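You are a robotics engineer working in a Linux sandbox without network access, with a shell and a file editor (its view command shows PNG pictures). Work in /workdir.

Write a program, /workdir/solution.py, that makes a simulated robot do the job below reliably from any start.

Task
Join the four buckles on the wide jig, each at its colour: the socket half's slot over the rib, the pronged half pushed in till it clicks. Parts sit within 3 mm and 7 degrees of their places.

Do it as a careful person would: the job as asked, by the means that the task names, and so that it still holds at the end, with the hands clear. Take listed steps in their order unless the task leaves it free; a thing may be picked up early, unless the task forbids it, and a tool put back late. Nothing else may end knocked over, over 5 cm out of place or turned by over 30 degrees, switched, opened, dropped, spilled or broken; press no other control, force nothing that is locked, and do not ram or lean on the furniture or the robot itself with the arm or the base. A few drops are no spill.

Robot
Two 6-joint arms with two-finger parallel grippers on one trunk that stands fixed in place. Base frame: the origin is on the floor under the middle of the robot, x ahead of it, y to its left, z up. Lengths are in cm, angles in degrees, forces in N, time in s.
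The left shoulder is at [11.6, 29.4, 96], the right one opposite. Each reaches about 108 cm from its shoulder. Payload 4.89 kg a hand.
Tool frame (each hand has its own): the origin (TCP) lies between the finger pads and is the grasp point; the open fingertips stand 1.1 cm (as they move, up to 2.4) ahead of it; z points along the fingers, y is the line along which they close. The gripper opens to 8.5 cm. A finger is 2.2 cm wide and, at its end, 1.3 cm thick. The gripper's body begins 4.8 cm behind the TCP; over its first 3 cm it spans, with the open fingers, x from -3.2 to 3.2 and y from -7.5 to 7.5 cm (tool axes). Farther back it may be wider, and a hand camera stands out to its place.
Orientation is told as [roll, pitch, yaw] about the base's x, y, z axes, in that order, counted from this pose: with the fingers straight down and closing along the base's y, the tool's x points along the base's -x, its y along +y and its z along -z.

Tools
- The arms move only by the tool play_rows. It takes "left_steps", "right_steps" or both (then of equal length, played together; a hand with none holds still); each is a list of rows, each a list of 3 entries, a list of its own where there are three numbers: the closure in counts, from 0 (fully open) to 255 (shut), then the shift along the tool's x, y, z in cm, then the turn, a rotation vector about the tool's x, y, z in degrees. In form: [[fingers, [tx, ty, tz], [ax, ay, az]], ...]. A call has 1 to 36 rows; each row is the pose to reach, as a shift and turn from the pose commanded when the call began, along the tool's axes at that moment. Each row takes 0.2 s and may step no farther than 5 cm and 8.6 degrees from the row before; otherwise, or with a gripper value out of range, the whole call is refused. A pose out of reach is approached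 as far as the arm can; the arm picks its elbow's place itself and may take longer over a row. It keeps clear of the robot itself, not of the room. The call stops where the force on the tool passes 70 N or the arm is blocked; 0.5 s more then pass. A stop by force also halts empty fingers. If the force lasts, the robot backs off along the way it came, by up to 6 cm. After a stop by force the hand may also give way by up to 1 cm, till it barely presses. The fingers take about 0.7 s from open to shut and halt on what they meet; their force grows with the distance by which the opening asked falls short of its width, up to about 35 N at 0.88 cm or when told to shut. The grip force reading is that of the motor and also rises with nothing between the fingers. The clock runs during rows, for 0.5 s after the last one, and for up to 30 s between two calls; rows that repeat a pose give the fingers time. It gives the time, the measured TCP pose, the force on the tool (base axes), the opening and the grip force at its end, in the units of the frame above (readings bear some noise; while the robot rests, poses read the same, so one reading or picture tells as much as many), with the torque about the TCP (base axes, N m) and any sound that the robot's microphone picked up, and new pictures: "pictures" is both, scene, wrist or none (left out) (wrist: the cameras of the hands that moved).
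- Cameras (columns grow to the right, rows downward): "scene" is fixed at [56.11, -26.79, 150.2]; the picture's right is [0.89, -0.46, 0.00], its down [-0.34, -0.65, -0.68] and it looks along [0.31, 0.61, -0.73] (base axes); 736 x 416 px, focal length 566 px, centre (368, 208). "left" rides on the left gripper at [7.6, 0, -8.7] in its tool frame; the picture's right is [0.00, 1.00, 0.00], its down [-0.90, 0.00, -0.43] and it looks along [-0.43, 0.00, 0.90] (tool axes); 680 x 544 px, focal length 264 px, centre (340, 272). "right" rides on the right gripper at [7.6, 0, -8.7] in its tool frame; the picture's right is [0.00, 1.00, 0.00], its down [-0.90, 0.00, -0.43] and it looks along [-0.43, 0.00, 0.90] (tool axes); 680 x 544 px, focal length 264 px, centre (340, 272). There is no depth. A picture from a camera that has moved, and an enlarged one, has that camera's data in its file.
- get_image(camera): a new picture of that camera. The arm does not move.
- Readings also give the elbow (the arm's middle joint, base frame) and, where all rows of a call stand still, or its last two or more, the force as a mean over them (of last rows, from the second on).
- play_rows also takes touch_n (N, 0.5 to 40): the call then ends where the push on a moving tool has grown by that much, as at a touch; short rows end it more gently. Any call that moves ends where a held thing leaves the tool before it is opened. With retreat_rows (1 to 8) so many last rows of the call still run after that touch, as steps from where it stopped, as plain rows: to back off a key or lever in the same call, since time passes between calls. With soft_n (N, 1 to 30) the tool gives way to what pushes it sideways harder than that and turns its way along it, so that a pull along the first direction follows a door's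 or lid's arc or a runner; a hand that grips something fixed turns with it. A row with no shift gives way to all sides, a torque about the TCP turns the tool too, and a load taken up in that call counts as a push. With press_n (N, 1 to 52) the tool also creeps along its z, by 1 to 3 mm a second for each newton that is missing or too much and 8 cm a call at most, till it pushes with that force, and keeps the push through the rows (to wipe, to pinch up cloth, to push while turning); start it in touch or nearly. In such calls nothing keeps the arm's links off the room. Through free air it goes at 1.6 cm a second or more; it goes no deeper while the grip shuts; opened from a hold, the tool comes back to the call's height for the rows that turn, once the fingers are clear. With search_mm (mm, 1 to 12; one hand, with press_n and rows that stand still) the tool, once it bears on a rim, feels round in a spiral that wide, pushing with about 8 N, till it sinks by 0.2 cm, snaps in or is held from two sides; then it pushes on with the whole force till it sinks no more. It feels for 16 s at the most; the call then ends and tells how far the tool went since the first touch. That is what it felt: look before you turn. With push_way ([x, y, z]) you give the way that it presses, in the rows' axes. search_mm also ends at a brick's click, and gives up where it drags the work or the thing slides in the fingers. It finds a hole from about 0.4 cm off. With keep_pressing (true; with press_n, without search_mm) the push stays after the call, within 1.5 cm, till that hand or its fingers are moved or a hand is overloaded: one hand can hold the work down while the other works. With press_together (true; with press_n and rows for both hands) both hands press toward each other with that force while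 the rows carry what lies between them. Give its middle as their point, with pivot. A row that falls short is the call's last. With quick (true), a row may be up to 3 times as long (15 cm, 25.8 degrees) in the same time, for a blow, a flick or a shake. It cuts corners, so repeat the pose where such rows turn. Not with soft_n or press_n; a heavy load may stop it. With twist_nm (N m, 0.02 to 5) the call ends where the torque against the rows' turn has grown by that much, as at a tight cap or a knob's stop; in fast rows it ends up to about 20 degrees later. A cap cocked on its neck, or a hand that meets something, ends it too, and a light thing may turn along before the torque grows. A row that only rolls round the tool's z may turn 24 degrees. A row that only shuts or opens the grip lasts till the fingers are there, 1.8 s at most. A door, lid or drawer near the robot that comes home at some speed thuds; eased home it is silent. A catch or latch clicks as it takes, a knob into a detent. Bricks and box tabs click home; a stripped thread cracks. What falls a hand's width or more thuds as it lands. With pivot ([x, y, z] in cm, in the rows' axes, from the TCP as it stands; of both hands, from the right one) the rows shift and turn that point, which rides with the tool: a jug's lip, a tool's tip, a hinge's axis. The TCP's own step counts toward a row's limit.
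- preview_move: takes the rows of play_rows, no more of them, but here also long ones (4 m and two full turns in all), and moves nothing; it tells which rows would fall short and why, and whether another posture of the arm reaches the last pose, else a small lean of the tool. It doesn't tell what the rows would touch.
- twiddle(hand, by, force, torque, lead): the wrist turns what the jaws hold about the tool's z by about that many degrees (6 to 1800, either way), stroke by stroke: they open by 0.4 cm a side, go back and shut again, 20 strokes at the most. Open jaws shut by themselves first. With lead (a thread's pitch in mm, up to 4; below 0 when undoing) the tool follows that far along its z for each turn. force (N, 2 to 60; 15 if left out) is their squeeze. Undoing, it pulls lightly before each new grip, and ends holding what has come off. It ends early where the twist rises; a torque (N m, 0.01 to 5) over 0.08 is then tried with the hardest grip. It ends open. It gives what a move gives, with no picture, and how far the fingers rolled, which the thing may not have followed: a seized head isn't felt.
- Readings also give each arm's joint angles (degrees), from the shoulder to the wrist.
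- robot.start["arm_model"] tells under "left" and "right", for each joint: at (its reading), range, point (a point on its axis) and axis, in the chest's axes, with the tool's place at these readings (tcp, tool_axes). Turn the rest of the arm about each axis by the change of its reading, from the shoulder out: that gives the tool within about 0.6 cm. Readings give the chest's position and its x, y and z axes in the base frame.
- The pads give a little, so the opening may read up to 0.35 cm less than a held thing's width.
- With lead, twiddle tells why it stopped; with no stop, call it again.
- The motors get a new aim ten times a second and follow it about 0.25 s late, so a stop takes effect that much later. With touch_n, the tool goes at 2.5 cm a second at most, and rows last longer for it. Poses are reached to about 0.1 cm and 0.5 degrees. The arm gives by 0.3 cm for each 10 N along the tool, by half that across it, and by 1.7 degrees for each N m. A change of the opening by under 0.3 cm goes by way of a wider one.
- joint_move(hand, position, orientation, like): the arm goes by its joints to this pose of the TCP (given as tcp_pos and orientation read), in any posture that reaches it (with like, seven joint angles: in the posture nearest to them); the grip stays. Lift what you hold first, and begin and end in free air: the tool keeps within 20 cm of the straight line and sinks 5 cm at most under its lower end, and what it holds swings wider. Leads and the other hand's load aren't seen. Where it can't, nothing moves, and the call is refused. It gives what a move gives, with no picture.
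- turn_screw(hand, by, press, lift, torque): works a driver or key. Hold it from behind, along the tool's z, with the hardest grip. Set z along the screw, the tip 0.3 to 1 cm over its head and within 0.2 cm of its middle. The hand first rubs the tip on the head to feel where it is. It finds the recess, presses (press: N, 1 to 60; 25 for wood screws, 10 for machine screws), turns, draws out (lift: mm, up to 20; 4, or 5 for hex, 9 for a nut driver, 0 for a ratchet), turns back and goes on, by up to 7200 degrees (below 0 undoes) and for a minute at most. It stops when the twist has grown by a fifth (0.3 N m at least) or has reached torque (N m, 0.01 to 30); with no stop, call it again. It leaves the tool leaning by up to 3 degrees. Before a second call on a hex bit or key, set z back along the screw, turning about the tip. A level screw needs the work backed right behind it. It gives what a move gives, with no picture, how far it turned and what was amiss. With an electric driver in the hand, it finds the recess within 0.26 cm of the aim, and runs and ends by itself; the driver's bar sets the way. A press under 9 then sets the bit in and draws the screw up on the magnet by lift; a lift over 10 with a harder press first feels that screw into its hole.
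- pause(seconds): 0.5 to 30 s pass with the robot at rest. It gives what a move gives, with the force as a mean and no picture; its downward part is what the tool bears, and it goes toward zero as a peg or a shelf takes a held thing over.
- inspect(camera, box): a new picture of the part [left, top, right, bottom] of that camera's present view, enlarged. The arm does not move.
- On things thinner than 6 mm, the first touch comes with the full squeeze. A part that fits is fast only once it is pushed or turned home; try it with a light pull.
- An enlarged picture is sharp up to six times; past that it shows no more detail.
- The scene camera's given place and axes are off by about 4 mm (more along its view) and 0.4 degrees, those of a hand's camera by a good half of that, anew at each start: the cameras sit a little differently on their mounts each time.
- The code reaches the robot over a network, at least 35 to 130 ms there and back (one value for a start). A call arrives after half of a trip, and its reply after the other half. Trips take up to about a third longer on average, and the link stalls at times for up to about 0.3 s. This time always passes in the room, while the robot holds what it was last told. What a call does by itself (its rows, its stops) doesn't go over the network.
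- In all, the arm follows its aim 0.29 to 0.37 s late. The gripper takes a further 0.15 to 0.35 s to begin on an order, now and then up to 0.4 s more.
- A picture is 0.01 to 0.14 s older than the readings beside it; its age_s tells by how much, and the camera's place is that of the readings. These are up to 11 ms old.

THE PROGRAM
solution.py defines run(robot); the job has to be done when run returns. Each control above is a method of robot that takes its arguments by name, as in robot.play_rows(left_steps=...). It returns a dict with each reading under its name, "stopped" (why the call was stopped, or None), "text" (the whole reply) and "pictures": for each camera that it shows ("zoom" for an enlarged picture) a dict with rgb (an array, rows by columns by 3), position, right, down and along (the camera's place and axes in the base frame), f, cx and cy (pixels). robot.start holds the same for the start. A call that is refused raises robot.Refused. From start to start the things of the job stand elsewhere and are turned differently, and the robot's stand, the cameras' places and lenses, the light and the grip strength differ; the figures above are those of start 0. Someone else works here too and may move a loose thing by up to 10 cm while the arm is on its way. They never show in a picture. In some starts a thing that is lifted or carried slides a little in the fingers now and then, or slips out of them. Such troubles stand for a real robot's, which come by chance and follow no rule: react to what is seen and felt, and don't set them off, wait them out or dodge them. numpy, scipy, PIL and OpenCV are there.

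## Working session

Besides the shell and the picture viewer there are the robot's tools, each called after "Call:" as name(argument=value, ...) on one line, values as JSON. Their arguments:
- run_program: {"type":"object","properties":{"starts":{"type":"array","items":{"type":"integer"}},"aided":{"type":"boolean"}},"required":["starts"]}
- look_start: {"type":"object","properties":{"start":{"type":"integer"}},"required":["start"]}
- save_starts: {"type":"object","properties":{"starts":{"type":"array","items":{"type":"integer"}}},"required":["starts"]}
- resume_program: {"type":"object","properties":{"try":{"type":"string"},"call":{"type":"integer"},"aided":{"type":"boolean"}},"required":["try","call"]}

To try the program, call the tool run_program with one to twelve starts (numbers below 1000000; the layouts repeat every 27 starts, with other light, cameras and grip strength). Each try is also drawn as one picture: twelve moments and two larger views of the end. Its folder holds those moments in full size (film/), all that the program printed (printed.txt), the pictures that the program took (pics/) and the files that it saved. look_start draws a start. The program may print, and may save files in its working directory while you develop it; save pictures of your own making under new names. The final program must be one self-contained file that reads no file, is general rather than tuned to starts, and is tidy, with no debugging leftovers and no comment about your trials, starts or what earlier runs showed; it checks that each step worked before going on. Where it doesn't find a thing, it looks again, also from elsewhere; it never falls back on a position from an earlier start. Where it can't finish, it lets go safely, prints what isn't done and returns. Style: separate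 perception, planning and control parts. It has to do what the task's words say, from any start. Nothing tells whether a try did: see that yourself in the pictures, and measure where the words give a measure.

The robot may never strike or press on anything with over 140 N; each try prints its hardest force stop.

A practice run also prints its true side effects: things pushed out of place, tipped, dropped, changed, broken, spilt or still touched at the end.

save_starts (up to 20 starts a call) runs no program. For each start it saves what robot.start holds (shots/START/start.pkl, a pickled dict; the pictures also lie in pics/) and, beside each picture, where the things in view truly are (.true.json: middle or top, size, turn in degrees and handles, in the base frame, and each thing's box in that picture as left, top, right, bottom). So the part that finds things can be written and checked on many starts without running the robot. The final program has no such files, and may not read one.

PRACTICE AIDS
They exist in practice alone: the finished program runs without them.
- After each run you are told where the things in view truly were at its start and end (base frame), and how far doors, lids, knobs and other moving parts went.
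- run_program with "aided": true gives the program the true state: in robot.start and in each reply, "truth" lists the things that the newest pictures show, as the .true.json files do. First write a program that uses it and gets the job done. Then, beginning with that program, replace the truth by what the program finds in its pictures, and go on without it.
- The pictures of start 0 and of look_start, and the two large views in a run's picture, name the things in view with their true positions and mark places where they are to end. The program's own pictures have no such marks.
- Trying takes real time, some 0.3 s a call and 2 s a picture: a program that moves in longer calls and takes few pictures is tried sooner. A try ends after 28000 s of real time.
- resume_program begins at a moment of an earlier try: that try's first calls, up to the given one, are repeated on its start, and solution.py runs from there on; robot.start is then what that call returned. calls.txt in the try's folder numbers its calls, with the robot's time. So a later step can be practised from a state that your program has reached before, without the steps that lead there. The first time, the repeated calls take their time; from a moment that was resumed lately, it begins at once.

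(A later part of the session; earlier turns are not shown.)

```bash
cd /workdir; cat src/a_model.py src/b_perception.py
```

```text
"""Join four side-release buckles on their jig.

One arm does the job.  It finds the jig, calibrates its hand camera on it, sets every socket
half over its rib and then pushes every pronged half home.  Lengths are in cm, angles in
degrees; a pose is a 4 x 4 matrix in the robot's base frame unless it is named otherwise.
"""
from collections import namedtuple
from functools import lru_cache
from itertools import combinations, product

import cv2
import numpy as np
from scipy.ndimage import gaussian_filter1d
from scipy.spatial.transform import Rotation

# ======================================================================================
# Geometry
# ======================================================================================


def shift(x=0.0, y=0.0, z=0.0):
    pose = np.eye(4)
    pose[:3, 3] = x, y, z
    return pose


def turn(roll=0.0, pitch=0.0, yaw=0.0):
    pose = np.eye(4)
    pose[:3, :3] = Rotation.from_euler("xyz", [roll, pitch, yaw], degrees=True).as_matrix()
    return pose


def twist(steps, pivot=(0.0, 0.0, 0.0)):
    """Poses for rows of (shift, rotation vector), turning about a pivot."""
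    steps = np.atleast_2d(np.asarray(steps, float))
    poses = np.tile(np.eye(4), (len(steps), 1, 1))
    poses[:, :3, :3] = Rotation.from_rotvec(steps[:, 3:], degrees=True).as_matrix()
    poses[:, :3, 3] = steps[:, :3] + pivot - poses[:, :3, :3] @ np.asarray(pivot, float)
    return poses


def inverse(pose):
    return np.linalg.inv(pose)


def place(pose, points):
    """Points of a frame, told in its parent frame; `pose` may be a stack of poses."""
    points = np.asarray(points, float)
    if pose.ndim == 2:
        return points @ pose[:3, :3].T + pose[:3, 3]
    return points @ pose[:, :3, :3].transpose(0, 2, 1) + pose[:, None, :3, 3]


def yaw_of(pose):
    return np.degrees(np.arctan2(pose[1, 0], pose[0, 0]))


def rotation_between(a, b):
    return Rotation.from_matrix(a[:3, :3].T @ b[:3, :3]).as_rotvec(degrees=True)


def gap_between(a, b):
    """Distance and angle between two poses."""
    return np.linalg.norm(a[:3, 3] - b[:3, 3]), np.linalg.norm(rotation_between(a, b))


def ramp(value, low, high):
    return np.clip((value - low) / (high - low), 0, 1)


FINGERS_DOWN = np.diag([-1.0, 1.0, -1.0, 1.0])


def tool_turn(facing, tilt):
    """The tool with its camera behind it as it faces `facing`, fingers tilted that way."""
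    return turn(0, -tilt, facing) @ FINGERS_DOWN


# ======================================================================================
# The things of the job and the gripper
# ======================================================================================
# The jig's frame lies on the table under the line of ribs; x points from the plate's front
# to the colour marks.  A half's frame lies on its underside, x the way it is pushed in: at
# the slot's middle for a socket, at the shoulder that meets the socket for a pronged half.

WEBBING = {"red": 2.5, "blue": 3.0, "black": 3.8, "orange": 4.5}
LANE = {"red": 10.775, "blue": 3.975, "black": -3.22, "orange": -11.0}
THICKNESS = 1.2
PLATE = (-11.6, 2.8, -15.0, 15.0)
PLATE_TOP = 1.0
RIB_TOP = 2.0
MARK_TOP = 1.04
BOLT_TOP = 1.4
BOLTS = tuple(product((-10.9, 2.1), (-14.3, 14.3)))
PAD_HALF_WIDTH = 1.1
FINGER_THICKNESS = 1.3
FULLY_OPEN = 8.5

# An edge point's wall is the height of the outer face below it, or minus that of the one above.
Edges = namedtuple("Edges", "points tangents walls")
Block = namedtuple("Block", "pose extent top")


def rectangle(x0, x1, y0, y1):
    return [(x0, y0), (x1, y0), (x1, y1), (x0, y1)]


def widened(extent, margin):
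    return np.add(extent, [-margin, margin, -margin, margin])


def mirrored(half_outline):
    return half_outline + [(x, -y) for x, y in reversed(half_outline)]


def raised(outline, z):
    return np.column_stack([np.asarray(outline, float), np.full(len(outline), z)])


def sides(outline, z):
    corners = raised(outline, z)
    return [(start, end, 0.0) for start, end in zip(corners, np.roll(corners, -1, axis=0))]


def wall(start, end, bottom, top):
    """Top and foot of an upright face, seen from outside as running from left to right."""
    return [((*start, z), (*end, z), height)
            for z, height in ((top, top - bottom), (bottom, bottom - top))]


def walls(outline, bottom, top):
    return [edge for start, end in zip(outline, outline[1:] + outline[:1])
            for edge in wall(start, end, bottom, top)]


def sample_edges(segments, spacing):
    samples = []
    for start, end, height in segments:
        start, end = np.asarray(start, float), np.asarray(end, float)
        length = np.linalg.norm(end - start)
        count = max(1, int(length / spacing))
        margin = min(0.15, length / 2) / length
        for along in np.linspace(margin, 1 - margin, count) if count > 1 else [0.5]:
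            samples.append((start + along * (end - start), (end - start) / length, height))
    return Edges(*map(np.array, zip(*samples)))


def mark_extent(colour):
    half = WEBBING[colour] / 2 + 0.3
    return 1.3, 2.5, LANE[colour] - half, LANE[colour] + half


def rib_extent(colour):
    half = WEBBING[colour] / 2 - 0.06
    return -0.29, 0.29, LANE[colour] - half, LANE[colour] + half


def jig_edges():
    marks = [side for colour in LANE for side in sides(rectangle(*mark_extent(colour)), MARK_TOP)]
    rim = sides(rectangle(-11.57, 2.78, -14.96, 14.96), PLATE_TOP - 0.03)
    return Edges(*map(np.concatenate, zip(sample_edges(marks, 0.25), sample_edges(rim, 0.8))))


class Half:
    """One half of a buckle: its shape, and its pose as last seen (None if unknown).

    It is `placed` once it has been felt or heard going home, and `done` while it is seen there.
    """

    def __init__(self, colour, kind):
        self.colour, self.kind = colour, kind
        self.name = f"{colour} {kind} half"
        self.pose = None
        self.placed = self.done = False
        web = WEBBING[colour]
        self.width = web + 0.9
        self.mouth = -(2.35 + web / 2)
        if kind == "socket":
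            self._shape_socket(web)
        else:
            self._shape_prongs(web)
        self.extent = (self.back, self.front, -self.width / 2, self.width / 2)
        self.middle = np.array([(self.back + self.front) / 2, 0, THICKNESS / 2])

    def _shape_socket(self, web):
        side, mouth = -self.width / 2, self.mouth
        self.back, self.front = mouth, 0.85
        self.ends = (self.back, self.front)
        self.holds = (-0.25, mouth + 0.45)
        self.body = mirrored([(mouth, side), (mouth + 0.9, side), (mouth + 1.3, side + 0.5),
                              (-1.25, side + 0.5), (-0.85, side), (0.35, side), (0.85, side + 0.3)])
        self.solids = [(self.body, 0.0, THICKNESS)]
        self.slots = [rectangle(-0.35, 0.35, -web / 2, web / 2)]
        self.edges = self.joined_edges = sample_edges(self._body_edges(), 0.15)

    def _shape_prongs(self, web):
        side, tip, bottom, top = self.width / 2, 1.3 + web / 2, 0.28, 0.92
        self.back, self.front = -2.7, tip
        self.ends = (self.back, tip - 0.4)
        self.holds = (-1.4,)
        self.body = mirrored([(-2.7, 0.3 - side), (-2.1, -side), (0, -side)])
        guide = mirrored([(0, -0.225), (tip - 0.75, -0.225), (tip - 0.4, -0.1)])
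        arm = [(0, 0.65), (0, 0.32), (0.95, 0.32), (0.95, 0.16), (1.4, 0.16),
               (tip - 0.45, 0.32), (tip, 0.52), (tip, 0.65)]
        arms = [[(x, sign * (side - y)) for x, y in arm] for sign in (-1, 1)]
        self.solids = [(self.body, 0.0, THICKNESS)] + [(prong, bottom, top) for prong in [guide] + arms]
        self.slots = [rectangle(start, start + 0.44, -web / 2, web / 2) for start in (-2.1, -1.25)]
        segments = self._body_edges()
        self.joined_edges = sample_edges(segments, 0.15)
        for y, length in ((-0.225, tip - 0.75), (side - 0.65, tip - 0.45), (0.32 - side, 0.95)):
            segments += wall((0.1, y), (length, y), bottom, top)
            segments += wall((length, -y), (0.1, -y), bottom, top)
        self.edges = sample_edges(segments, 0.15)

    def _body_edges(self):
        rims = [side for slot in self.slots for side in sides(slot, THICKNESS)]
        return walls(self.body, 0.0, THICKNESS) + rims

    def home(self, jig):
        """The pose in which this half belongs on the jig."""
        return jig @ shift(0 if self.kind == "socket" else self.mouth, LANE[self.colour], PLATE_TOP)

    def corners(self, pose, margin=0.0):
        return place(pose, raised(rectangle(*widened(self.extent, margin)), THICKNESS))

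    def covers(self, point):
        return self.pose is not None and inside(self.extent, place(inverse(self.pose), point))

    def block(self):
        return Block(self.pose, self.extent, self.corners(self.pose)[:, 2].max())


def fingertip(opening):
    """How far the fingertips stand ahead of the TCP."""
    return np.interp(opening, [0, 2.0, 3.4, 4.5, 5.4, 6.5, 7.5, 8.5],
                     [2.42, 2.41, 2.31, 2.18, 2.03, 1.77, 1.47, 1.09])


def inside(extent, points, margin=0.0):
    x0, x1, y0, y1 = extent
    x, y = points[..., 0], points[..., 1]
    return (x > x0 - margin) & (x < x1 + margin) & (y > y0 - margin) & (y < y1 + margin)


def distance_outside(extent, points):
    x0, x1, y0, y1 = extent
    x, y = points[..., 0], points[..., 1]
    dx, dy = np.maximum(x0 - x, x - x1), np.maximum(y0 - y, y - y1)
    return np.hypot(np.maximum(dx, 0), np.maximum(dy, 0)) + np.minimum(np.maximum(dx, dy), 0)


# ======================================================================================
# Perception
# ======================================================================================

PALM_SLOPE = 0.68
Palette = namedtuple("Palette", "white green orange_hue")
PLAIN_PALETTE = Palette(np.ones(3), 0.09, 0.18)
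Fit = namedtuple("Fit", "pose support seen")
Table = namedtuple("Table", "extent bare")
TABLE_GRID = np.stack(np.meshgrid(np.arange(-45, 20, 0.5), np.arange(-50, 50, 0.5), [0.0],
                                  indexing="ij"), axis=-1)[:, :, 0]


class View:
    """A picture and its camera.  `mount` corrects the camera's given place."""

    def __init__(self, picture, tool=None, opening=None, mount=None):
        self.image = picture["rgb"].astype(np.float32)
        self.size = np.array(self.image.shape[1::-1])
        self.focal = picture["f"]
        self.centre = np.array([picture["cx"], picture["cy"]]) - 0.5
        axes = np.column_stack([picture["right"], picture["down"], picture["along"]])
        self.given = shift(*picture["position"])
        self.given[:3, :3] = Rotation.from_matrix(axes).as_matrix()
        self.tool, self.opening = tool, opening
        self.remount(np.eye(4) if mount is None else mount)

    def remount(self, mount):
        self.camera = self.given @ mount
        self.eye = self.camera[:3, 3]
        self.clear = np.ones(self.image.shape[:2], np.float32)
        if self.tool is not None:
            self._hide_gripper()

    def _hide_gripper(self):
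        half, tip = self.opening / 2, fingertip(self.opening)
        boxes = [((-1.2, 1.2), (half - 0.05, half + 0.75), (tip - 4.0, tip + 0.1)),
                 ((-1.2, 1.2), (half, half + FINGER_THICKNESS), (tip - 4.0, tip - 0.7)),
                 ((-1.5, 1.5), (half - 0.1, half + 3.2), (-4.8, tip - 3.4)),
                 ((-1.5, 1.7), (half, 7.5), (-5.5, tip - 4.1))]
        for box, sign in product(boxes, (-1, 1)):
            corners = np.array(list(product(*box))) * [1, sign, 1]
            pixels = self.project(place(self.tool, corners)).round().astype(np.int32)
            cv2.fillConvexPoly(self.clear, cv2.convexHull(pixels), 0)
        self.clear[max(0, int(self.centre[1] + PALM_SLOPE * self.focal)):] = 0

    def project(self, points, camera=None):
        camera = self.camera if camera is None else camera
        local = (points - camera[:3, 3]) @ camera[:3, :3]
        return self.centre + self.focal * local[..., :2] / np.maximum(local[..., 2:], 0.1)

    def ray(self, pixel):
        return self.camera[:3, :3] @ np.append((pixel - self.centre) / self.focal, 1)

    def onto_level(self, points, height):
        """Where the lines of sight through these points cross a level plane."""
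        rays = points - self.eye
        return self.eye + rays * (height - self.eye[2]) / rays[..., 2:]

    def pixels_per_cm(self, point):
        return self.focal / np.linalg.norm(point - self.eye)


def sample(image, pixels):
    """An image's values at these pixels; zero outside it."""
    grid = pixels.reshape(len(pixels), -1, 2).astype(np.float32)
    values = cv2.remap(image, grid[..., 0], grid[..., 1], cv2.INTER_LINEAR)
    return values.reshape(pixels.shape[:-1] + image.shape[2:])


# ---- colours -------------------------------------------------------------------------


def chroma(rgb):
    """Green, warm and blue tint, the hue from red (0) to yellow (1), and brightness."""
    total = rgb.sum(axis=-1) + 10
    r, g, b = np.moveaxis(rgb, -1, 0) / total
    hue = (g - b) / np.maximum(r - np.minimum(g, b), 0.05)
    return g - (r + b) / 2, r - g, b - (r + g) / 2, hue, total / 3


def colour_maps(view, palette):
    """How much each pixel looks like the table, a neutral surface or one of the colours."""
    smooth = cv2.GaussianBlur(view.image, (0, 0), 0.7) / palette.white.astype(np.float32)
    green, warm, blue, hue, brightness = chroma(smooth)
    table = ramp(green, 0.3 * palette.green, 0.6 * palette.green) * ramp(blue, 0.1, 0.06)
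    warmth, blueness = ramp(warm, 0.1, 0.2), ramp(blue, 0.08, 0.16)
    orange = ramp(hue, palette.orange_hue - 0.05, palette.orange_hue + 0.05)
    maps = {"table": table, "red": warmth * (1 - orange), "orange": warmth * orange,
            "blue": blueness, "brightness": brightness,
            "neutral": (1 - table) * ramp(warm, 0.12, 0.07) * ramp(blue, 0.1, 0.06)}
    return {name: values.astype(np.float32) for name, values in maps.items()}


def patch(extent, z, columns, rows, inset):
    x0, x1, y0, y1 = extent
    return raised(list(product(np.linspace(x0 + inset, x1 - inset, columns),
                               np.linspace(y0 + inset, y1 - inset, rows))), z)


MARK_POINTS = {colour: patch(mark_extent(colour), MARK_TOP, 2, 5, 0.45) for colour in LANE}
PLATE_POINTS = patch((PLATE[0], -1.0) + PLATE[2:], PLATE_TOP, 5, 11, 1.0)
AROUND_PLATE = sample_edges(sides(rectangle(-13.5, 5.0, -17.0, 17.0), 0.0), 2.0).points


def learn_palette(view, jig):
    """This camera's colours, from the grey plate, the marks and the table round them."""
    def colour_at(points):
        pixels = view.project(place(jig, points))
        seen = sample(view.clear, pixels) > 0.9
        return np.median(sample(view.image, pixels[seen] if seen.any() else pixels), axis=0)

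    white = colour_at(PLATE_POINTS)
    white = white / white.mean()
    hues = [chroma(colour_at(MARK_POINTS[colour]) / white)[3] for colour in ("red", "orange")]
    return Palette(white, chroma(colour_at(AROUND_PLATE) / white)[0], float(np.mean(hues)))
< truncated lines 368-453 >
...tches)])

        resolution = np.mean([view.pixels_per_cm(place(pose, pivot)) for view in views])
        step = robust_step(residuals, spreads, drift, max(0.4, reach * resolution / 4))
        drift += step
        pose = pose @ twist(step[:6], pivot)[0]
        if mount is not None:
            mount = mount @ twist(step[6:])[0]
            for view in views:
                view.remount(mount)
    matches = [match_edges(view, edges, pose, 0.035, body) for view in views]
    visible, found = (sum(match[k].sum() for match in matches) for k in (0, 1))
    plain = sum(plain_edges(view, edges, pose, body).sum() for view in views)
    fit = Fit(pose, found / max(visible, 1), visible / plain)
    return fit if mount is None else (fit, mount)


def likeliest(view, edges, poses, count):
    """The poses, unlike each other, whose edges lie best on the picture's edges."""
    resolution = view.pixels_per_cm(poses[0][:3, 3])
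    smooth = cv2.GaussianBlur(np.sqrt(view.image), (0, 0), max(1.0, 0.05 * resolution))
    dy, dx = np.gradient(smooth, axis=(0, 1))
    tensor = np.dstack([(dx * dx).sum(2), 2 * (dx * dy).sum(2), (dy * dy).sum(2)])
    tensor *= view.clear[..., None]
    sparse = np.flatnonzero(plain_edges(view, edges, poses[len(poses) // 2]))[::2]
    pixels, normals = edge_pixels(view, Edges(*(column[sparse] for column in edges)), poses)
    nx, ny = normals[..., 0], normals[..., 1]
    energy = (sample(tensor, pixels) * np.stack([nx * nx, nx * ny, ny * ny], axis=-1)).sum(axis=-1)
    scores = (np.maximum(energy, 0) ** 0.2).mean(axis=1)
    chosen = []
    while len(chosen) < count and scores.max() > 0:
        best = scores.argmax()
        chosen.append(poses[best])
        apart = np.linalg.norm(pixels - pixels[best], axis=2).mean(axis=1)
        scores[apart < 0.12 * resolution] = 0
    return chosen


# ---- the jig and the table -----------------------------------------------------------

JIG_EDGES = jig_edges()


def spot_jig(view):
    """The likeliest pose of the jig, going by any two of its colour marks; None if there is none."""
    maps = colour_maps(view, PLAIN_PALETTE)
    rays = {}
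    for colour in ("red", "blue", "orange"):
        blobs = (maps[colour] * view.clear > 0.5).astype(np.uint8)
        _, _, stats, centres = cv2.connectedComponentsWithStats(blobs)
        rays[colour] = [view.ray(centre) for centre, area in zip(centres[1:], stats[1:, 4])
                        if 8 <= area <= 2500 and view.ray(centre)[2] < -0.1]
    poses = []
    for left, right in combinations(rays, 2):
        for a, b in product(rays[left], rays[right]):
            a, b = a / -a[2], b / -b[2]
            depth = (LANE[left] - LANE[right]) / max(np.linalg.norm(a - b), 1e-6)
            mark = view.eye + depth * a
            if 50 < mark[2] < 100:
                yaw = np.degrees(np.arctan2(*(a - b)[1::-1])) - 90
                poses.append(shift(*mark) @ turn(yaw=yaw) @ shift(-1.9, -LANE[left], -MARK_TOP))
    if not poses:
        return None
    poses = np.array(poses)

    def share(name, points):
        return sample(maps[name] * view.clear, view.project(place(poses, points))).mean(axis=1)

    marks = sum(share(colour, MARK_POINTS[colour]) for colour in rays) / len(rays)
    scores = marks * share("neutral", PLATE_POINTS) * share("table", AROUND_PLATE)
    return poses[scores.argmax()] if scores.max() > 0.05 else None


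def fit_jig(view, rough):
    """Fit the jig's edges, at any distance from the camera near that of a rough pose."""
    sight = place(rough, (1.9, 0, MARK_TOP)) - view.eye
    distances = twist(np.outer(np.arange(-0.14, 0.145, 0.01), np.append(sight, np.zeros(3))))
    steps = np.arange(-0.6, 0.7, 0.3)
    nearby = rough @ twist(list(product(steps, steps, [0], [0], [0], (-1, 0, 1))))
    poses = (distances[:, None] @ nearby).reshape(-1, 4, 4)
    fits = [fit_edges([view], JIG_EDGES, pose, (2, 2, 2, 0, 0, 5), (0.4, 0.3, 0.2, 0.15))
            for pose in likeliest(view, JIG_EDGES, poses, 3) + [rough]]
    return max(fits, key=lambda fit: fit.support * fit.seen)


def find_jig(view, least_support):
    """Pose of the jig; None unless its colours and this share of its edges show."""
    rough = spot_jig(view)
    fit = None if rough is None else fit_jig(view, rough)
    return fit.pose if fit is not None and fit.support > least_support and fit.seen > 0.6 else None


def calibrate(views, jig):
    """Fit the jig's pose and the hand camera's mounting error to views from several sides.

    The jig is first found in each view alone, so that the joint fit pairs the right edges.
    """
    spreads = np.array((2, 2, 2, 0, 0, 5) + (0.3,) * 6)
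    sightings = []
    for view in views:
        alone = find_jig(view, least_support=0.7)
        if alone is not None:
            pixels = view.project(place(alone, JIG_EDGES.points))
            in_sight = sample(view.clear, pixels) > 0.99
            sightings.append((view, in_sight, pixels[in_sight]))

    def residuals(step):
        points, mount = place(jig @ twist(step[:6])[0], JIG_EDGES.points), twist(step[6:])[0]
        return np.concatenate([(view.project(points[in_sight], view.given @ mount) - pixels).ravel()
                               for view, in_sight, pixels in sightings])

    step = robust_step(residuals, spreads, np.zeros(12), 2.0)
    pose, mount = jig @ twist(step[:6])[0], twist(step[6:])[0]
    for view in views:
        view.remount(mount)
    return fit_edges(views, JIG_EDGES, pose, spreads, (0.3, 0.2, 0.15, 0.1, 0.08), mount=mount)


def map_table(view, jig, palette):
    """The bare table round the jig and where it ends, in the jig's frame."""
    pixels = view.project(place(jig, TABLE_GRID))
    bare = sample(colour_maps(view, palette)["table"] * view.clear, pixels) > 0.5
    solid = cv2.morphologyEx(bare.astype(np.uint8), cv2.MORPH_OPEN, np.ones((3, 3), np.uint8))
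    _, labels, stats, _ = cv2.connectedComponentsWithStats(solid)
    solid = labels == 1 + stats[1:, 4].argmax()
    x, y = TABLE_GRID[:, 0, 0], TABLE_GRID[0, :, 1]
    rows = [y[row] for row in solid[(x > -30) & (x < -5)] if row.any()]
    columns = [x[column] for column in solid.T[np.abs(y) < 12] if column.any()]
    front = np.median([column[0] for column in columns])
    right, left = np.median([(row[0], row[-1]) for row in rows], axis=0)
    return Table((front, PLATE[1] + 2, right, left), solid)


# ---- the buckle halves ---------------------------------------------------------------

PLAN_SCALE = 8
TEMPLATE_REACH = 5.5
FLAT = (1, 1, 0, 0, 0, 10)
FREE = (1, 1, 1, 15, 15, 15)
FINE_REACHES = (0.2, 0.15, 0.1, 0.07, 0.05)
SURE_SUPPORT = 0.88
LEAST_SUPPORT = 0.5
LEAST_MERIT = 1.3
Match = namedtuple("Match", "score view half spot yaw")
Sighting = namedtuple("Sighting", "merit support half pose")


def body_extent(half):
    return None if half.kind == "socket" else (half.back, 0.0) + half.extent[2:]


def plan_map(view, maps, colour, jig, table, extent):
    """How much each spot of `extent` looks like this colour, seen from above."""
    x0, x1, y0, y1 = extent
    grid = np.stack(np.meshgrid(np.arange(x0, x1, 1 / PLAN_SCALE), np.arange(y0, y1, 1 / PLAN_SCALE),
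                                [THICKNESS / 2]), axis=-1)[:, :, 0]
    points = place(jig, grid)
    pixels = view.project(points)
    clear = sample(view.clear, pixels) * inside(table.extent, grid, 0.5)
    on_plate = place(inverse(jig), view.onto_level(points, jig[2, 3] + MARK_TOP))
    if colour == "black":
        likeness, brightness = sample(maps["neutral"], pixels), sample(maps["brightness"], pixels)
        plate = inside(PLATE, on_plate, 0.1) & (clear > 0.9)
        if plate.any():
            level = np.percentile(brightness[plate], 75)
            likeness[plate] *= ramp(brightness[plate], 0.7 * level, 0.5 * level)
    else:
        likeness = sample(maps[colour], pixels)
    return (likeness * clear * ~inside(mark_extent(colour), on_plate, 0.1)).astype(np.float32)


def silhouette(view, half, pose, jig, spot):
    """Template for a plan map round `spot`: plus on the half's top, minus in a band round it."""
    size = int(2 * TEMPLATE_REACH * PLAN_SCALE) + 1
    to_jig = inverse(jig)

    def cells(outline, z):
        seen = view.onto_level(place(pose, raised(outline, z)), jig[2, 3] + THICKNESS / 2)
        return (place(to_jig, seen)[:, :2] - spot + TEMPLATE_REACH) * PLAN_SCALE

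    def filled(rings):
        canvas = np.zeros((2 * size, 2 * size), np.uint8)
        for ring in rings:
            cv2.fillPoly(canvas, [(2 * ring + 0.5).round().astype(np.int32)], 1)
        return cv2.resize(canvas.astype(np.float32), (size, size), interpolation=cv2.INTER_AREA)

    rims = [(cells(outline, top), cells(outline, bottom)) for outline, bottom, top in half.solids]
    whole = filled(top + blend * (foot - top) for top, foot in rims for blend in np.linspace(0, 1, 6))
    tops = filled(top for top, _ in rims) * (1 - filled(cells(slot, THICKNESS) for slot in half.slots))
    band = cv2.dilate(whole, cv2.getStructuringElement(cv2.MORPH_ELLIPSE, (11, 11))) - whole
    return tops / tops.sum() - band / whole.sum()


def resting_pose(view, half, jig, spot, yaw, height):
    """Pose of a level half at this height whose middle is seen over `spot`."""
    seen = place(jig, np.append(spot, THICKNESS / 2))
    middle = view.onto_level(seen, jig[2, 3] + height + THICKNESS / 2)
    return shift(*middle) @ turn(yaw=yaw_of(jig) + yaw) @ shift(*-half.middle)


def crowded_boxes(likeness):
    """Boxes (left, top, right, bottom), none too large, that cover where the colour is dense."""
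    margin, tile = int(TEMPLATE_REACH * PLAN_SCALE), 10 * PLAN_SCALE
    dense = cv2.blur(likeness, (3 * PLAN_SCALE + 1,) * 2)[margin:-margin, margin:-margin] > 0.25
    for left, top, width, height, _ in cv2.connectedComponentsWithStats(dense.astype(np.uint8))[2][1:]:
        for x, y in product(range(left, left + width, tile), range(top, top + height, tile)):
            if dense[y:y + tile, x:x + tile].any():
                yield (max(0, x - PLAN_SCALE), max(0, y - PLAN_SCALE),
                       min(x + tile, left + width) + PLAN_SCALE, min(y + tile, top + height) + PLAN_SCALE)


def match_silhouette(view, maps, half, jig, table, extent):
    """The best few matches of a half's outline within `extent`."""
    likeness = plan_map(view, maps, half.colour, jig, table, widened(extent, TEMPLATE_REACH))
    size, origin = int(2 * TEMPLATE_REACH * PLAN_SCALE), np.array([extent[0], extent[2]])
    matches = []
    for left, top, right, bottom in crowded_boxes(likeness):
        crop = likeness[top:bottom + size, left:right + size]
        spot = origin + np.array([left + right, top + bottom]) / 2 / PLAN_SCALE
        for yaw in range(0, 360, 8):
            pose = resting_pose(view, half, jig, spot, yaw, 0.0)
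            scores = cv2.matchTemplate(crop, silhouette(view, half, pose, jig, spot), cv2.TM_CCORR)
            _, score, _, cell = cv2.minMaxLoc(scores)
            matches.append(Match(score, view, half, origin + np.add(cell, [left, top]) / PLAN_SCALE, yaw))
    distinct = []
    for match in sorted(matches, key=lambda match: -match.score):
        if match.score > 0.45 and len(distinct) < 4 and all(
                np.linalg.norm(match.spot - other.spot) > 2
                or abs((match.yaw - other.yaw + 180) % 360 - 180) > 30 for other in distinct):
            distinct.append(match)
    return distinct


def fit_level(match, jig):
    """Fit a half that lies level on the table or on the plate."""
    _, view, half, spot, yaw = match
    pose = resting_pose(view, half, jig, spot, yaw, PLATE_TOP if inside(PLATE, spot) else 0.0)
    steps = np.arange(-0.3, 0.31, 0.1)
    nearby = twist(list(product(steps, steps, [0], [0], [0], range(-6, 7, 3))), half.middle)
    fits = [fit_edges([view], half.edges, start, FLAT, FINE_REACHES[1:], body_extent(half))
            for start in likeliest(view, half.edges, pose @ nearby, 2) or [pose]]
    return max(fits, key=lambda fit: fit.support)


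def fit_leaning(match, jig):
    """Fit a half that may lie aslant on something."""
    _, view, half, spot, yaw = match
    steps, leans = (-0.3, -0.15, 0, 0.15, 0.3), (-24, -12, 0, 12, 24)
    nearby = twist(list(product(steps, steps, [0], leans, leans, (-6, 0, 6))), half.middle)
    poses = [resting_pose(view, half, jig, spot, yaw, height) for height in np.arange(0.4, 2.5, 0.5)]
    starts = [start for pose in poses for start in likeliest(view, half.edges, pose @ nearby, 2)]
    fits = [fit_edges([view], half.edges, start, FREE, (0.25,) + FINE_REACHES, body_extent(half))
            for start in starts or poses[:1]]
    return max(fits, key=lambda fit: fit.support)


def locate(views, palette, wanted, halves, jig, table, extent):
    """Give each wanted half the pose at which it is best seen, or None."""
    def taken(half, point):
        return any(other.colour == half.colour and other.covers(point) for other in halves)

    matches = []
    for view in views:
        maps = colour_maps(view, palette)
        for half in wanted:
            half.pose = None
            matches += match_silhouette(view, maps, half, jig, table, extent)
    sightings = []
    for fitter, handicap, least in ((fit_level, 0.0, SURE_SUPPORT), (fit_leaning, 0.08, LEAST_SUPPORT)):
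        for match in matches:
            if match.half.pose is None and not taken(match.half, place(jig, (*match.spot, 0))):
                fit = fitter(match, jig)
                support = fit.support * fit.seen
                sightings.append(Sighting(match.score + support - handicap, support, match.half, fit.pose))
        for merit, support, half, pose in sorted(sightings, key=lambda sighting: -sighting.merit):
            if (half.pose is None and support > least and merit > LEAST_MERIT
                    and not taken(half, place(pose, half.middle))):
                half.pose = pose


def fit_held(view, half, expected):
    """Pose of a half between the fingers, which may have slid or swung about the pads."""
    to_tool = inverse(view.tool) @ expected
    steps = np.arange(-0.75, 0.8, 0.125)
    pads = (0, 0, fingertip(view.opening) - 0.6)
    slips = twist(list(product(steps, [0], steps, [0], range(-20, 21, 5), [0])), pads)
    starts = [expected] + likeliest(view, half.edges, view.tool @ slips @ to_tool, 4)
    closing = abs(to_tool[1, :3])
    spreads = np.hstack([0.3 - 0.1 * closing, 0.2 + 4 * closing])
    fits = [fit_edges([view], half.edges, start, spreads, FINE_REACHES, body_extent(half))
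            for start in starts]
    return max(fits, key=lambda fit: round(fit.support, 2))


def fit_in_lane(view, half, home):
    """Pose of a half that should be at its home, or short of it on its way in."""
    starts = [home @ shift(-short) for short in np.arange(0, half.front + 1, 0.3)]
    fits = [fit_edges([view], half.joined_edges, start, FLAT, FINE_REACHES) for start in starts]
    return max(fits, key=lambda fit: round(fit.support * fit.seen, 2))
```

```bash
cd /workdir; cat src/c_planning.py
```

```text
# ======================================================================================
# Planning
# ======================================================================================

ARM_SIDE = {"left": 1, "right": -1}
ARM_BASE = {hand: np.array([6.0, 42.0 * side, 96.0]) for hand, side in ARM_SIDE.items()}
LONGEST_STRETCH = 80.8
WIDEST_ROLL = 170
CAMERA = np.array([7.6, 0.0, -8.7])
HAND_BALLS = np.array([(8.2, 0, -10, 3.2), (0, 0, -8, 3.7), (0, 0, -14, 4.2), (0, 0, -24.2, 5)]
                      + [(0, y, -6.5, 2.2) for y in (-5.5, 5.5)])
HEADROOM = 2.6
CARD_LEAN = np.radians(24)
TRAVEL_HEIGHT = 4.0
CARRY_HEIGHT = 2.8
APPROACH_PLAY = 1.3
RELEASE_PLAY = 0.9
LEAST_FINGER_ROOM = 0.1

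Posture = namedtuple("Posture", "stretch heading roll balls")
Grasp = namedtuple("Grasp", "tool width lengthwise contact cost")
Plan = namedtuple("Plan", "grasp goal final")


def above(pose, height):
    return shift(z=height) @ pose


# ---- the arm and the room round it ---------------------------------------------------


def posture(hand, poses):
    """How the arm stands at a stack of tool poses; `balls` (x, y, z, radius) enclose its end."""
    side, fingers = ARM_SIDE[hand], poses[:, :3, 2]
    wrist = poses[:, :3, 3] - 24.2 * fingers - ARM_BASE[hand]
    heading = np.arctan2(wrist[:, 1], wrist[:, 0]) + side * np.arcsin(
        13.4 / np.maximum(np.hypot(wrist[:, 0], wrist[:, 1]), 13.4))
    across = np.column_stack([-np.sin(heading), np.cos(heading), np.zeros(len(poses))])
    link = np.cross(fingers, across)
    link /= np.linalg.norm(link, axis=1, keepdims=True)
    joint = wrist - 10 * link
    forearm = joint + side * 13.4 * across
    roll = np.arctan2((link * poses[:, :3, 1]).sum(1), -(link * poses[:, :3, 0]).sum(1))
    housings = ARM_BASE[hand] + np.stack([joint, forearm], axis=1)
    centres = np.concatenate([housings, place(poses, HAND_BALLS[:, :3])], axis=1)
    radii = np.broadcast_to(np.append([5.0, 5.5], HAND_BALLS[:, 3]), centres.shape[:2])
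    return Posture(np.linalg.norm(forearm, axis=1), np.degrees(heading), np.degrees(roll),
                   np.dstack([centres, radii]))


def lean_and_yaw(hand, pose):
    """A tool's lean as a rotation vector, and its yaw counted the way the wrist rolls."""
    axis = np.cross([0, 0, -1], pose[:3, 2])
    lean = axis * np.arccos(np.clip(-pose[2, 2], -1, 1)) / max(np.linalg.norm(axis), 1e-9)
    yaw = yaw_of(Rotation.from_rotvec(-lean).as_matrix() @ (pose @ FINGERS_DOWN)[:3, :3])
    arm = posture(hand, pose[None])
    return np.degrees(lean), yaw + 360 * np.round((arm.heading[0] - arm.roll[0] - yaw) / 360)


def glide(hand, start, goal, step):
    """Poses on the straight way to a goal, turning without passing the wrist's limit."""
    a, b = (np.hstack([pose[:3, 3], *lean_and_yaw(hand, pose)]) for pose in (start, goal))
    change = b - a
    angle = np.linalg.norm(change[3:6]) + abs(change[6])
    count = int(max(np.linalg.norm(change[:3]) / step, angle / 8.0)) + 1
    states = a + np.linspace(0, 1, count + 1)[1:, None] * change
    yaws = twist(np.column_stack([np.zeros((count, 5)), states[:, 6]]))
    return twist(states[:, :6]) @ yaws @ FINGERS_DOWN


def drawn_in(hand, pose, radius=45.0):
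    """The same tool pose, pulled back toward the arm's own base."""
    reach = (pose[:3, 3] - ARM_BASE[hand]) * [1, 1, 0]
    return shift(*reach * min(0.0, radius / np.linalg.norm(reach) - 1)) @ pose


class Workspace:
    """Where one arm may go: in its reach, over the table, short of what stands round it."""

    def __init__(self, hand, jig, table=None):
        self.hand, self.jig, self.table = hand, jig, table

    def slack(self, poses):
        """Room to the nearest limit at each tool pose; below zero the pose is barred."""
        arm = posture(self.hand, poses)
        to_jig = inverse(self.jig)
        x, y, z = np.moveaxis(place(to_jig, arm.balls[..., :3]), -1, 0)
        radius = arm.balls[..., 3]
        # The instruction card may rise right behind the jig, leaning back.
        rooms = [(PLATE[1] - x) * np.cos(CARD_LEAN) + z * np.sin(CARD_LEAN) - radius,
                 2 * (z - radius - HEADROOM)]
        base = place(to_jig, ARM_BASE[self.hand])[1]
        if self.table is not None:
            # A wall may rise from a side of the table unless the arm itself comes from there.
            for edge, way in zip(self.table.extent[2:], (-1, 1)):
                if way * (edge - base) > 0:
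                    rooms.append(way * (edge - y) - radius)
        return np.min([room.min(axis=1) for room in rooms]
                      + [LONGEST_STRETCH - arm.stretch, (WIDEST_ROLL - abs(arm.roll)) / 5], axis=0)

    def route(self, start, goal):
        """Waypoints to a goal, by way of the table's middle if need be; None if there are none."""
        least = min(0.0, self.slack(np.array([start, goal])).min()) - 0.15
        ways = [[goal]]
        for x, y in ((-16, 0), (-22, 0), (-22, -10)):
            height = min(start[2, 3], goal[2, 3]) + 2 - self.jig[2, 3]
            hub = place(self.jig, (x, y, max(height, 9.0)))
            ways.append([shift(*hub - pose[:3, 3]) @ pose for pose in (start, goal)] + [goal])
        for way in ways:
            legs = [glide(self.hand, a, b, 2.0) for a, b in zip([start] + way, way)]
            if self.slack(np.concatenate(legs)).min() > least:
                return way
        return None

    def viewpoint(self, target, distance, turns):
        """The first tool pose, of these (facing, tilt), that has a jig point well in view."""
        sight = CAMERA + distance * np.array([-0.26, 0.0, 0.966])
        poses = np.array([self.jig @ shift(*target) @ tool_turn(*angles) @ shift(*-sight)
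                          for angles in turns])
        return next(iter(poses[self.slack(poses) > 0.5]), None)


# ---- room for the fingers ------------------------------------------------------------


def jig_blocks(jig):
    bolts = [Block(jig, (x - 0.45, x + 0.45, y - 0.45, y + 0.45), jig[2, 3] + BOLT_TOP)
             for x, y in BOLTS]
    ribs = [Block(jig, rib_extent(colour), jig[2, 3] + RIB_TOP) for colour in LANE]
    return [Block(jig, PLATE, jig[2, 3] + PLATE_TOP)] + bolts + ribs


@lru_cache(maxsize=None)
def finger_points(width, play):
    """Points on the fingers, in the tool's frame, as they shut from `play` wider onto `width`."""
    points = []
    for opening in (width, width + play):
        for depth, thickness in ((0, 0.75), (0.35, 1.0), (0.7, FINGER_THICKNESS),
                                 (1.4, FINGER_THICKNESS), (2.2, FINGER_THICKNESS)):
            points += product(np.linspace(-PAD_HALF_WIDTH, PAD_HALF_WIDTH, 5),
                              np.outer((-1, 1), (opening / 2, opening / 2 + thickness)).ravel(),
                              [fingertip(opening) - depth])
    return np.array(points)


def finger_room(jig, blocks, tool, width, play):
    """The fingers' least distance from these blocks and the table; heights count double."""
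    points = place(tool, finger_points(width, play))
    rooms = [2 * (points[:, 2].min() - jig[2, 3])]
    for block in blocks:
        beside = distance_outside(block.extent, place(inverse(block.pose), points))
        rooms.append(np.maximum(beside, 2 * (points[:, 2] - block.top)).min())
    return min(rooms)


# ---- grasps --------------------------------------------------------------------------


def grasp_at(middle, facing, tilt, width, floor):
    """Tool pose whose pads bear on `middle` and end `floor` above the half's underside."""
    rotation = tool_turn(facing, tilt)
    pad = place(rotation, list(product(np.linspace(-PAD_HALF_WIDTH, PAD_HALF_WIDTH, 23), [0],
                                       fingertip(width) - np.linspace(0, 2, 21))))
    rise = floor - pad[:, 2].min()
    bearing = pad[pad[:, 2] + rise < THICKNESS].mean(axis=0)
    return shift(middle - bearing[0], -bearing[1], rise) @ rotation


@lru_cache(maxsize=None)
def grasps(half):
    """All ways to hold a half, the most wanted first."""
    holds = [(hold, facing, half.width, 0.8 * rank)
             for rank, hold in enumerate(half.holds) for facing in (0, 180)]
    holds += [(np.mean(half.ends), facing, np.ptp(half.ends), 2.0) for facing in (-90, 90)]
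    found = [Grasp(grasp_at(middle, facing, tilt, width, floor), width, facing % 180 != 0,
                   (middle, floor), cost + abs(tilt + 20) / 50 + 4 * (floor - 0.25))
             for middle, facing, width, cost in holds
             for tilt in range(-45, 26, 5) for floor in (0.25, 0.55)]
    return sorted(found, key=lambda grasp: grasp.cost)


def entry(half):
    """Where a pronged half stands before its push, in the frame of its home."""
    return shift(-half.front - 0.3)


class Planner:
    """Chooses how to hold a half and where to take it.

    `misses` lists the (half's pose, grasp's contact) of each pick that failed.
    """

    def __init__(self, space, halves, misses):
        self.space, self.jig, self.halves, self.misses = space, space.jig, halves, misses

    def others(self, half):
        return [other for other in self.halves if other is not half and other.pose is not None]

    def blocks(self, half):
        return jig_blocks(self.jig) + [other.block() for other in self.others(half)]

    def costs(self, half, pose, play, allowed):
        """What each allowed grasp costs with the half at this pose; infinite if it cannot be."""
        options = grasps(half)
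        tools = pose @ np.array([grasp.tool for grasp in options])
        slack = np.minimum(self.space.slack(tools), self.space.slack(above(tools, TRAVEL_HEIGHT)))
        middle = place(pose, half.middle)
        near = [block for block in self.blocks(half)
                if distance_outside(block.extent, place(inverse(block.pose), middle)) < 8]
        costs = np.full(len(options), np.inf)
        for k in np.flatnonzero((slack > 0) & allowed):
            room = finger_room(self.jig, near, tools[k], options[k].width, play)
            if room > LEAST_FINGER_ROOM:
                costs[k] = 5 * max(0, 0.45 - room) + 0.4 * max(0, 2 - slack[k])
        return costs

    def lifting_costs(self, half):
        """What each grasp costs with the half where it lies."""
        failed = [contact for pose, contact in self.misses if gap_between(pose, half.pose)[0] < 0.5]
        untried = np.array([grasp.contact not in failed for grasp in grasps(half)])
        own = np.array([grasp.cost for grasp in grasps(half)])
        return own + self.costs(half, half.pose, APPROACH_PLAY, untried)

    def lane_is_free(self, half):
        """Whether no other loose half lies where this one has to go."""
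        home = half.home(self.jig)
        run_up = 0.0 if half.kind == "socket" else entry(half)[0, 3]
        lane = np.add(half.extent, (run_up, 0, 0, 0))
        return not any(inside(lane, place(inverse(home) @ other.pose, other.edges.points), 0.1).any()
                       for other in self.others(half) if not other.done)

    def fitting_costs(self, half):
        """What each grasp costs when the half is brought home with it."""
        home, free = half.home(self.jig), self.lane_is_free(half)
        if half.kind == "socket":
            return self.costs(half, home, RELEASE_PLAY, free)
        sideways = np.array([not grasp.lengthwise for grasp in grasps(half)])
        tools = home @ np.array([grasp.tool for grasp in grasps(half)])
        reached = self.space.slack(above(tools, TRAVEL_HEIGHT)) > 0.3
        return self.costs(half, home @ entry(half), 0.0, sideways & reached & free)

    def direct(self, half):
        """A plan that takes the half home in one grasp, or None."""
        costs = self.lifting_costs(half) + self.fitting_costs(half)
        if np.isfinite(costs.min()):
            return Plan(grasps(half)[costs.argmin()], half.home(self.jig), True)
        return None

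    def free_spots(self, half):
        """Spots of bare table in front of the jig, the roomiest and nearest first."""
        bare = cv2.distanceTransform(self.space.table.bare.astype(np.uint8), cv2.DIST_L2, 3) / 2
        spots, room = TABLE_GRID[::4, ::4].reshape(-1, 3), bare[::4, ::4].ravel()
        for block in self.blocks(half) + [half.block()]:
            local = place(inverse(block.pose) @ self.jig, spots)
            room = np.minimum(room, distance_outside(block.extent, local))
        lane = np.array([PLATE[0] - 5, LANE[half.colour] / 2, 0])
        merit = np.minimum(room, 6.0) - 0.08 * np.linalg.norm(spots - lane, axis=1)
        wanted = (room > 4.0) & (spots[:, 0] < PLATE[0])
        return spots[wanted][np.argsort(-merit[wanted])]

    def detour(self, half):
        """A plan that lays the half on a free spot from which it can be taken home, or None."""
        lifting = self.lifting_costs(half)
        fitting = self.fitting_costs(half) + [grasp.cost for grasp in grasps(half)]
        if not np.isfinite(lifting.min() + fitting.min()):
            return None
        plans = []
        for spot in self.free_spots(half)[:60:3]:
            for yaw in (0, -25, 25, -50, 50, -90, 90):
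                goal = self.jig @ shift(*spot) @ turn(yaw=yaw) @ shift(-half.middle[0])
                laying = lifting + self.costs(half, goal, RELEASE_PLAY, lifting < lifting.min() + 2)
                if np.isfinite(laying.min()):
                    onward = fitting + self.costs(half, goal, APPROACH_PLAY, fitting < fitting.min() + 1)
                    plans.append((laying.min() + onward.min() + abs(yaw) / 200, laying.argmin(), goal))
            cost, index, goal = min(plans, key=lambda plan: plan[0], default=(np.inf, None, None))
            if np.isfinite(cost):
                return Plan(grasps(half)[index], goal, False)
        return None

    def plan(self, half):
        return self.direct(half) or self.detour(half)

    def hindrance(self, half):
        """The loose half that has to be laid aside before this one can be taken, or None."""
        for other in self.others(half):
            rest = Planner(self.space, [kept for kept in self.halves if kept is not other], self.misses)
            if not other.done and rest.plan(half) is not None:
                return other
        return None
```

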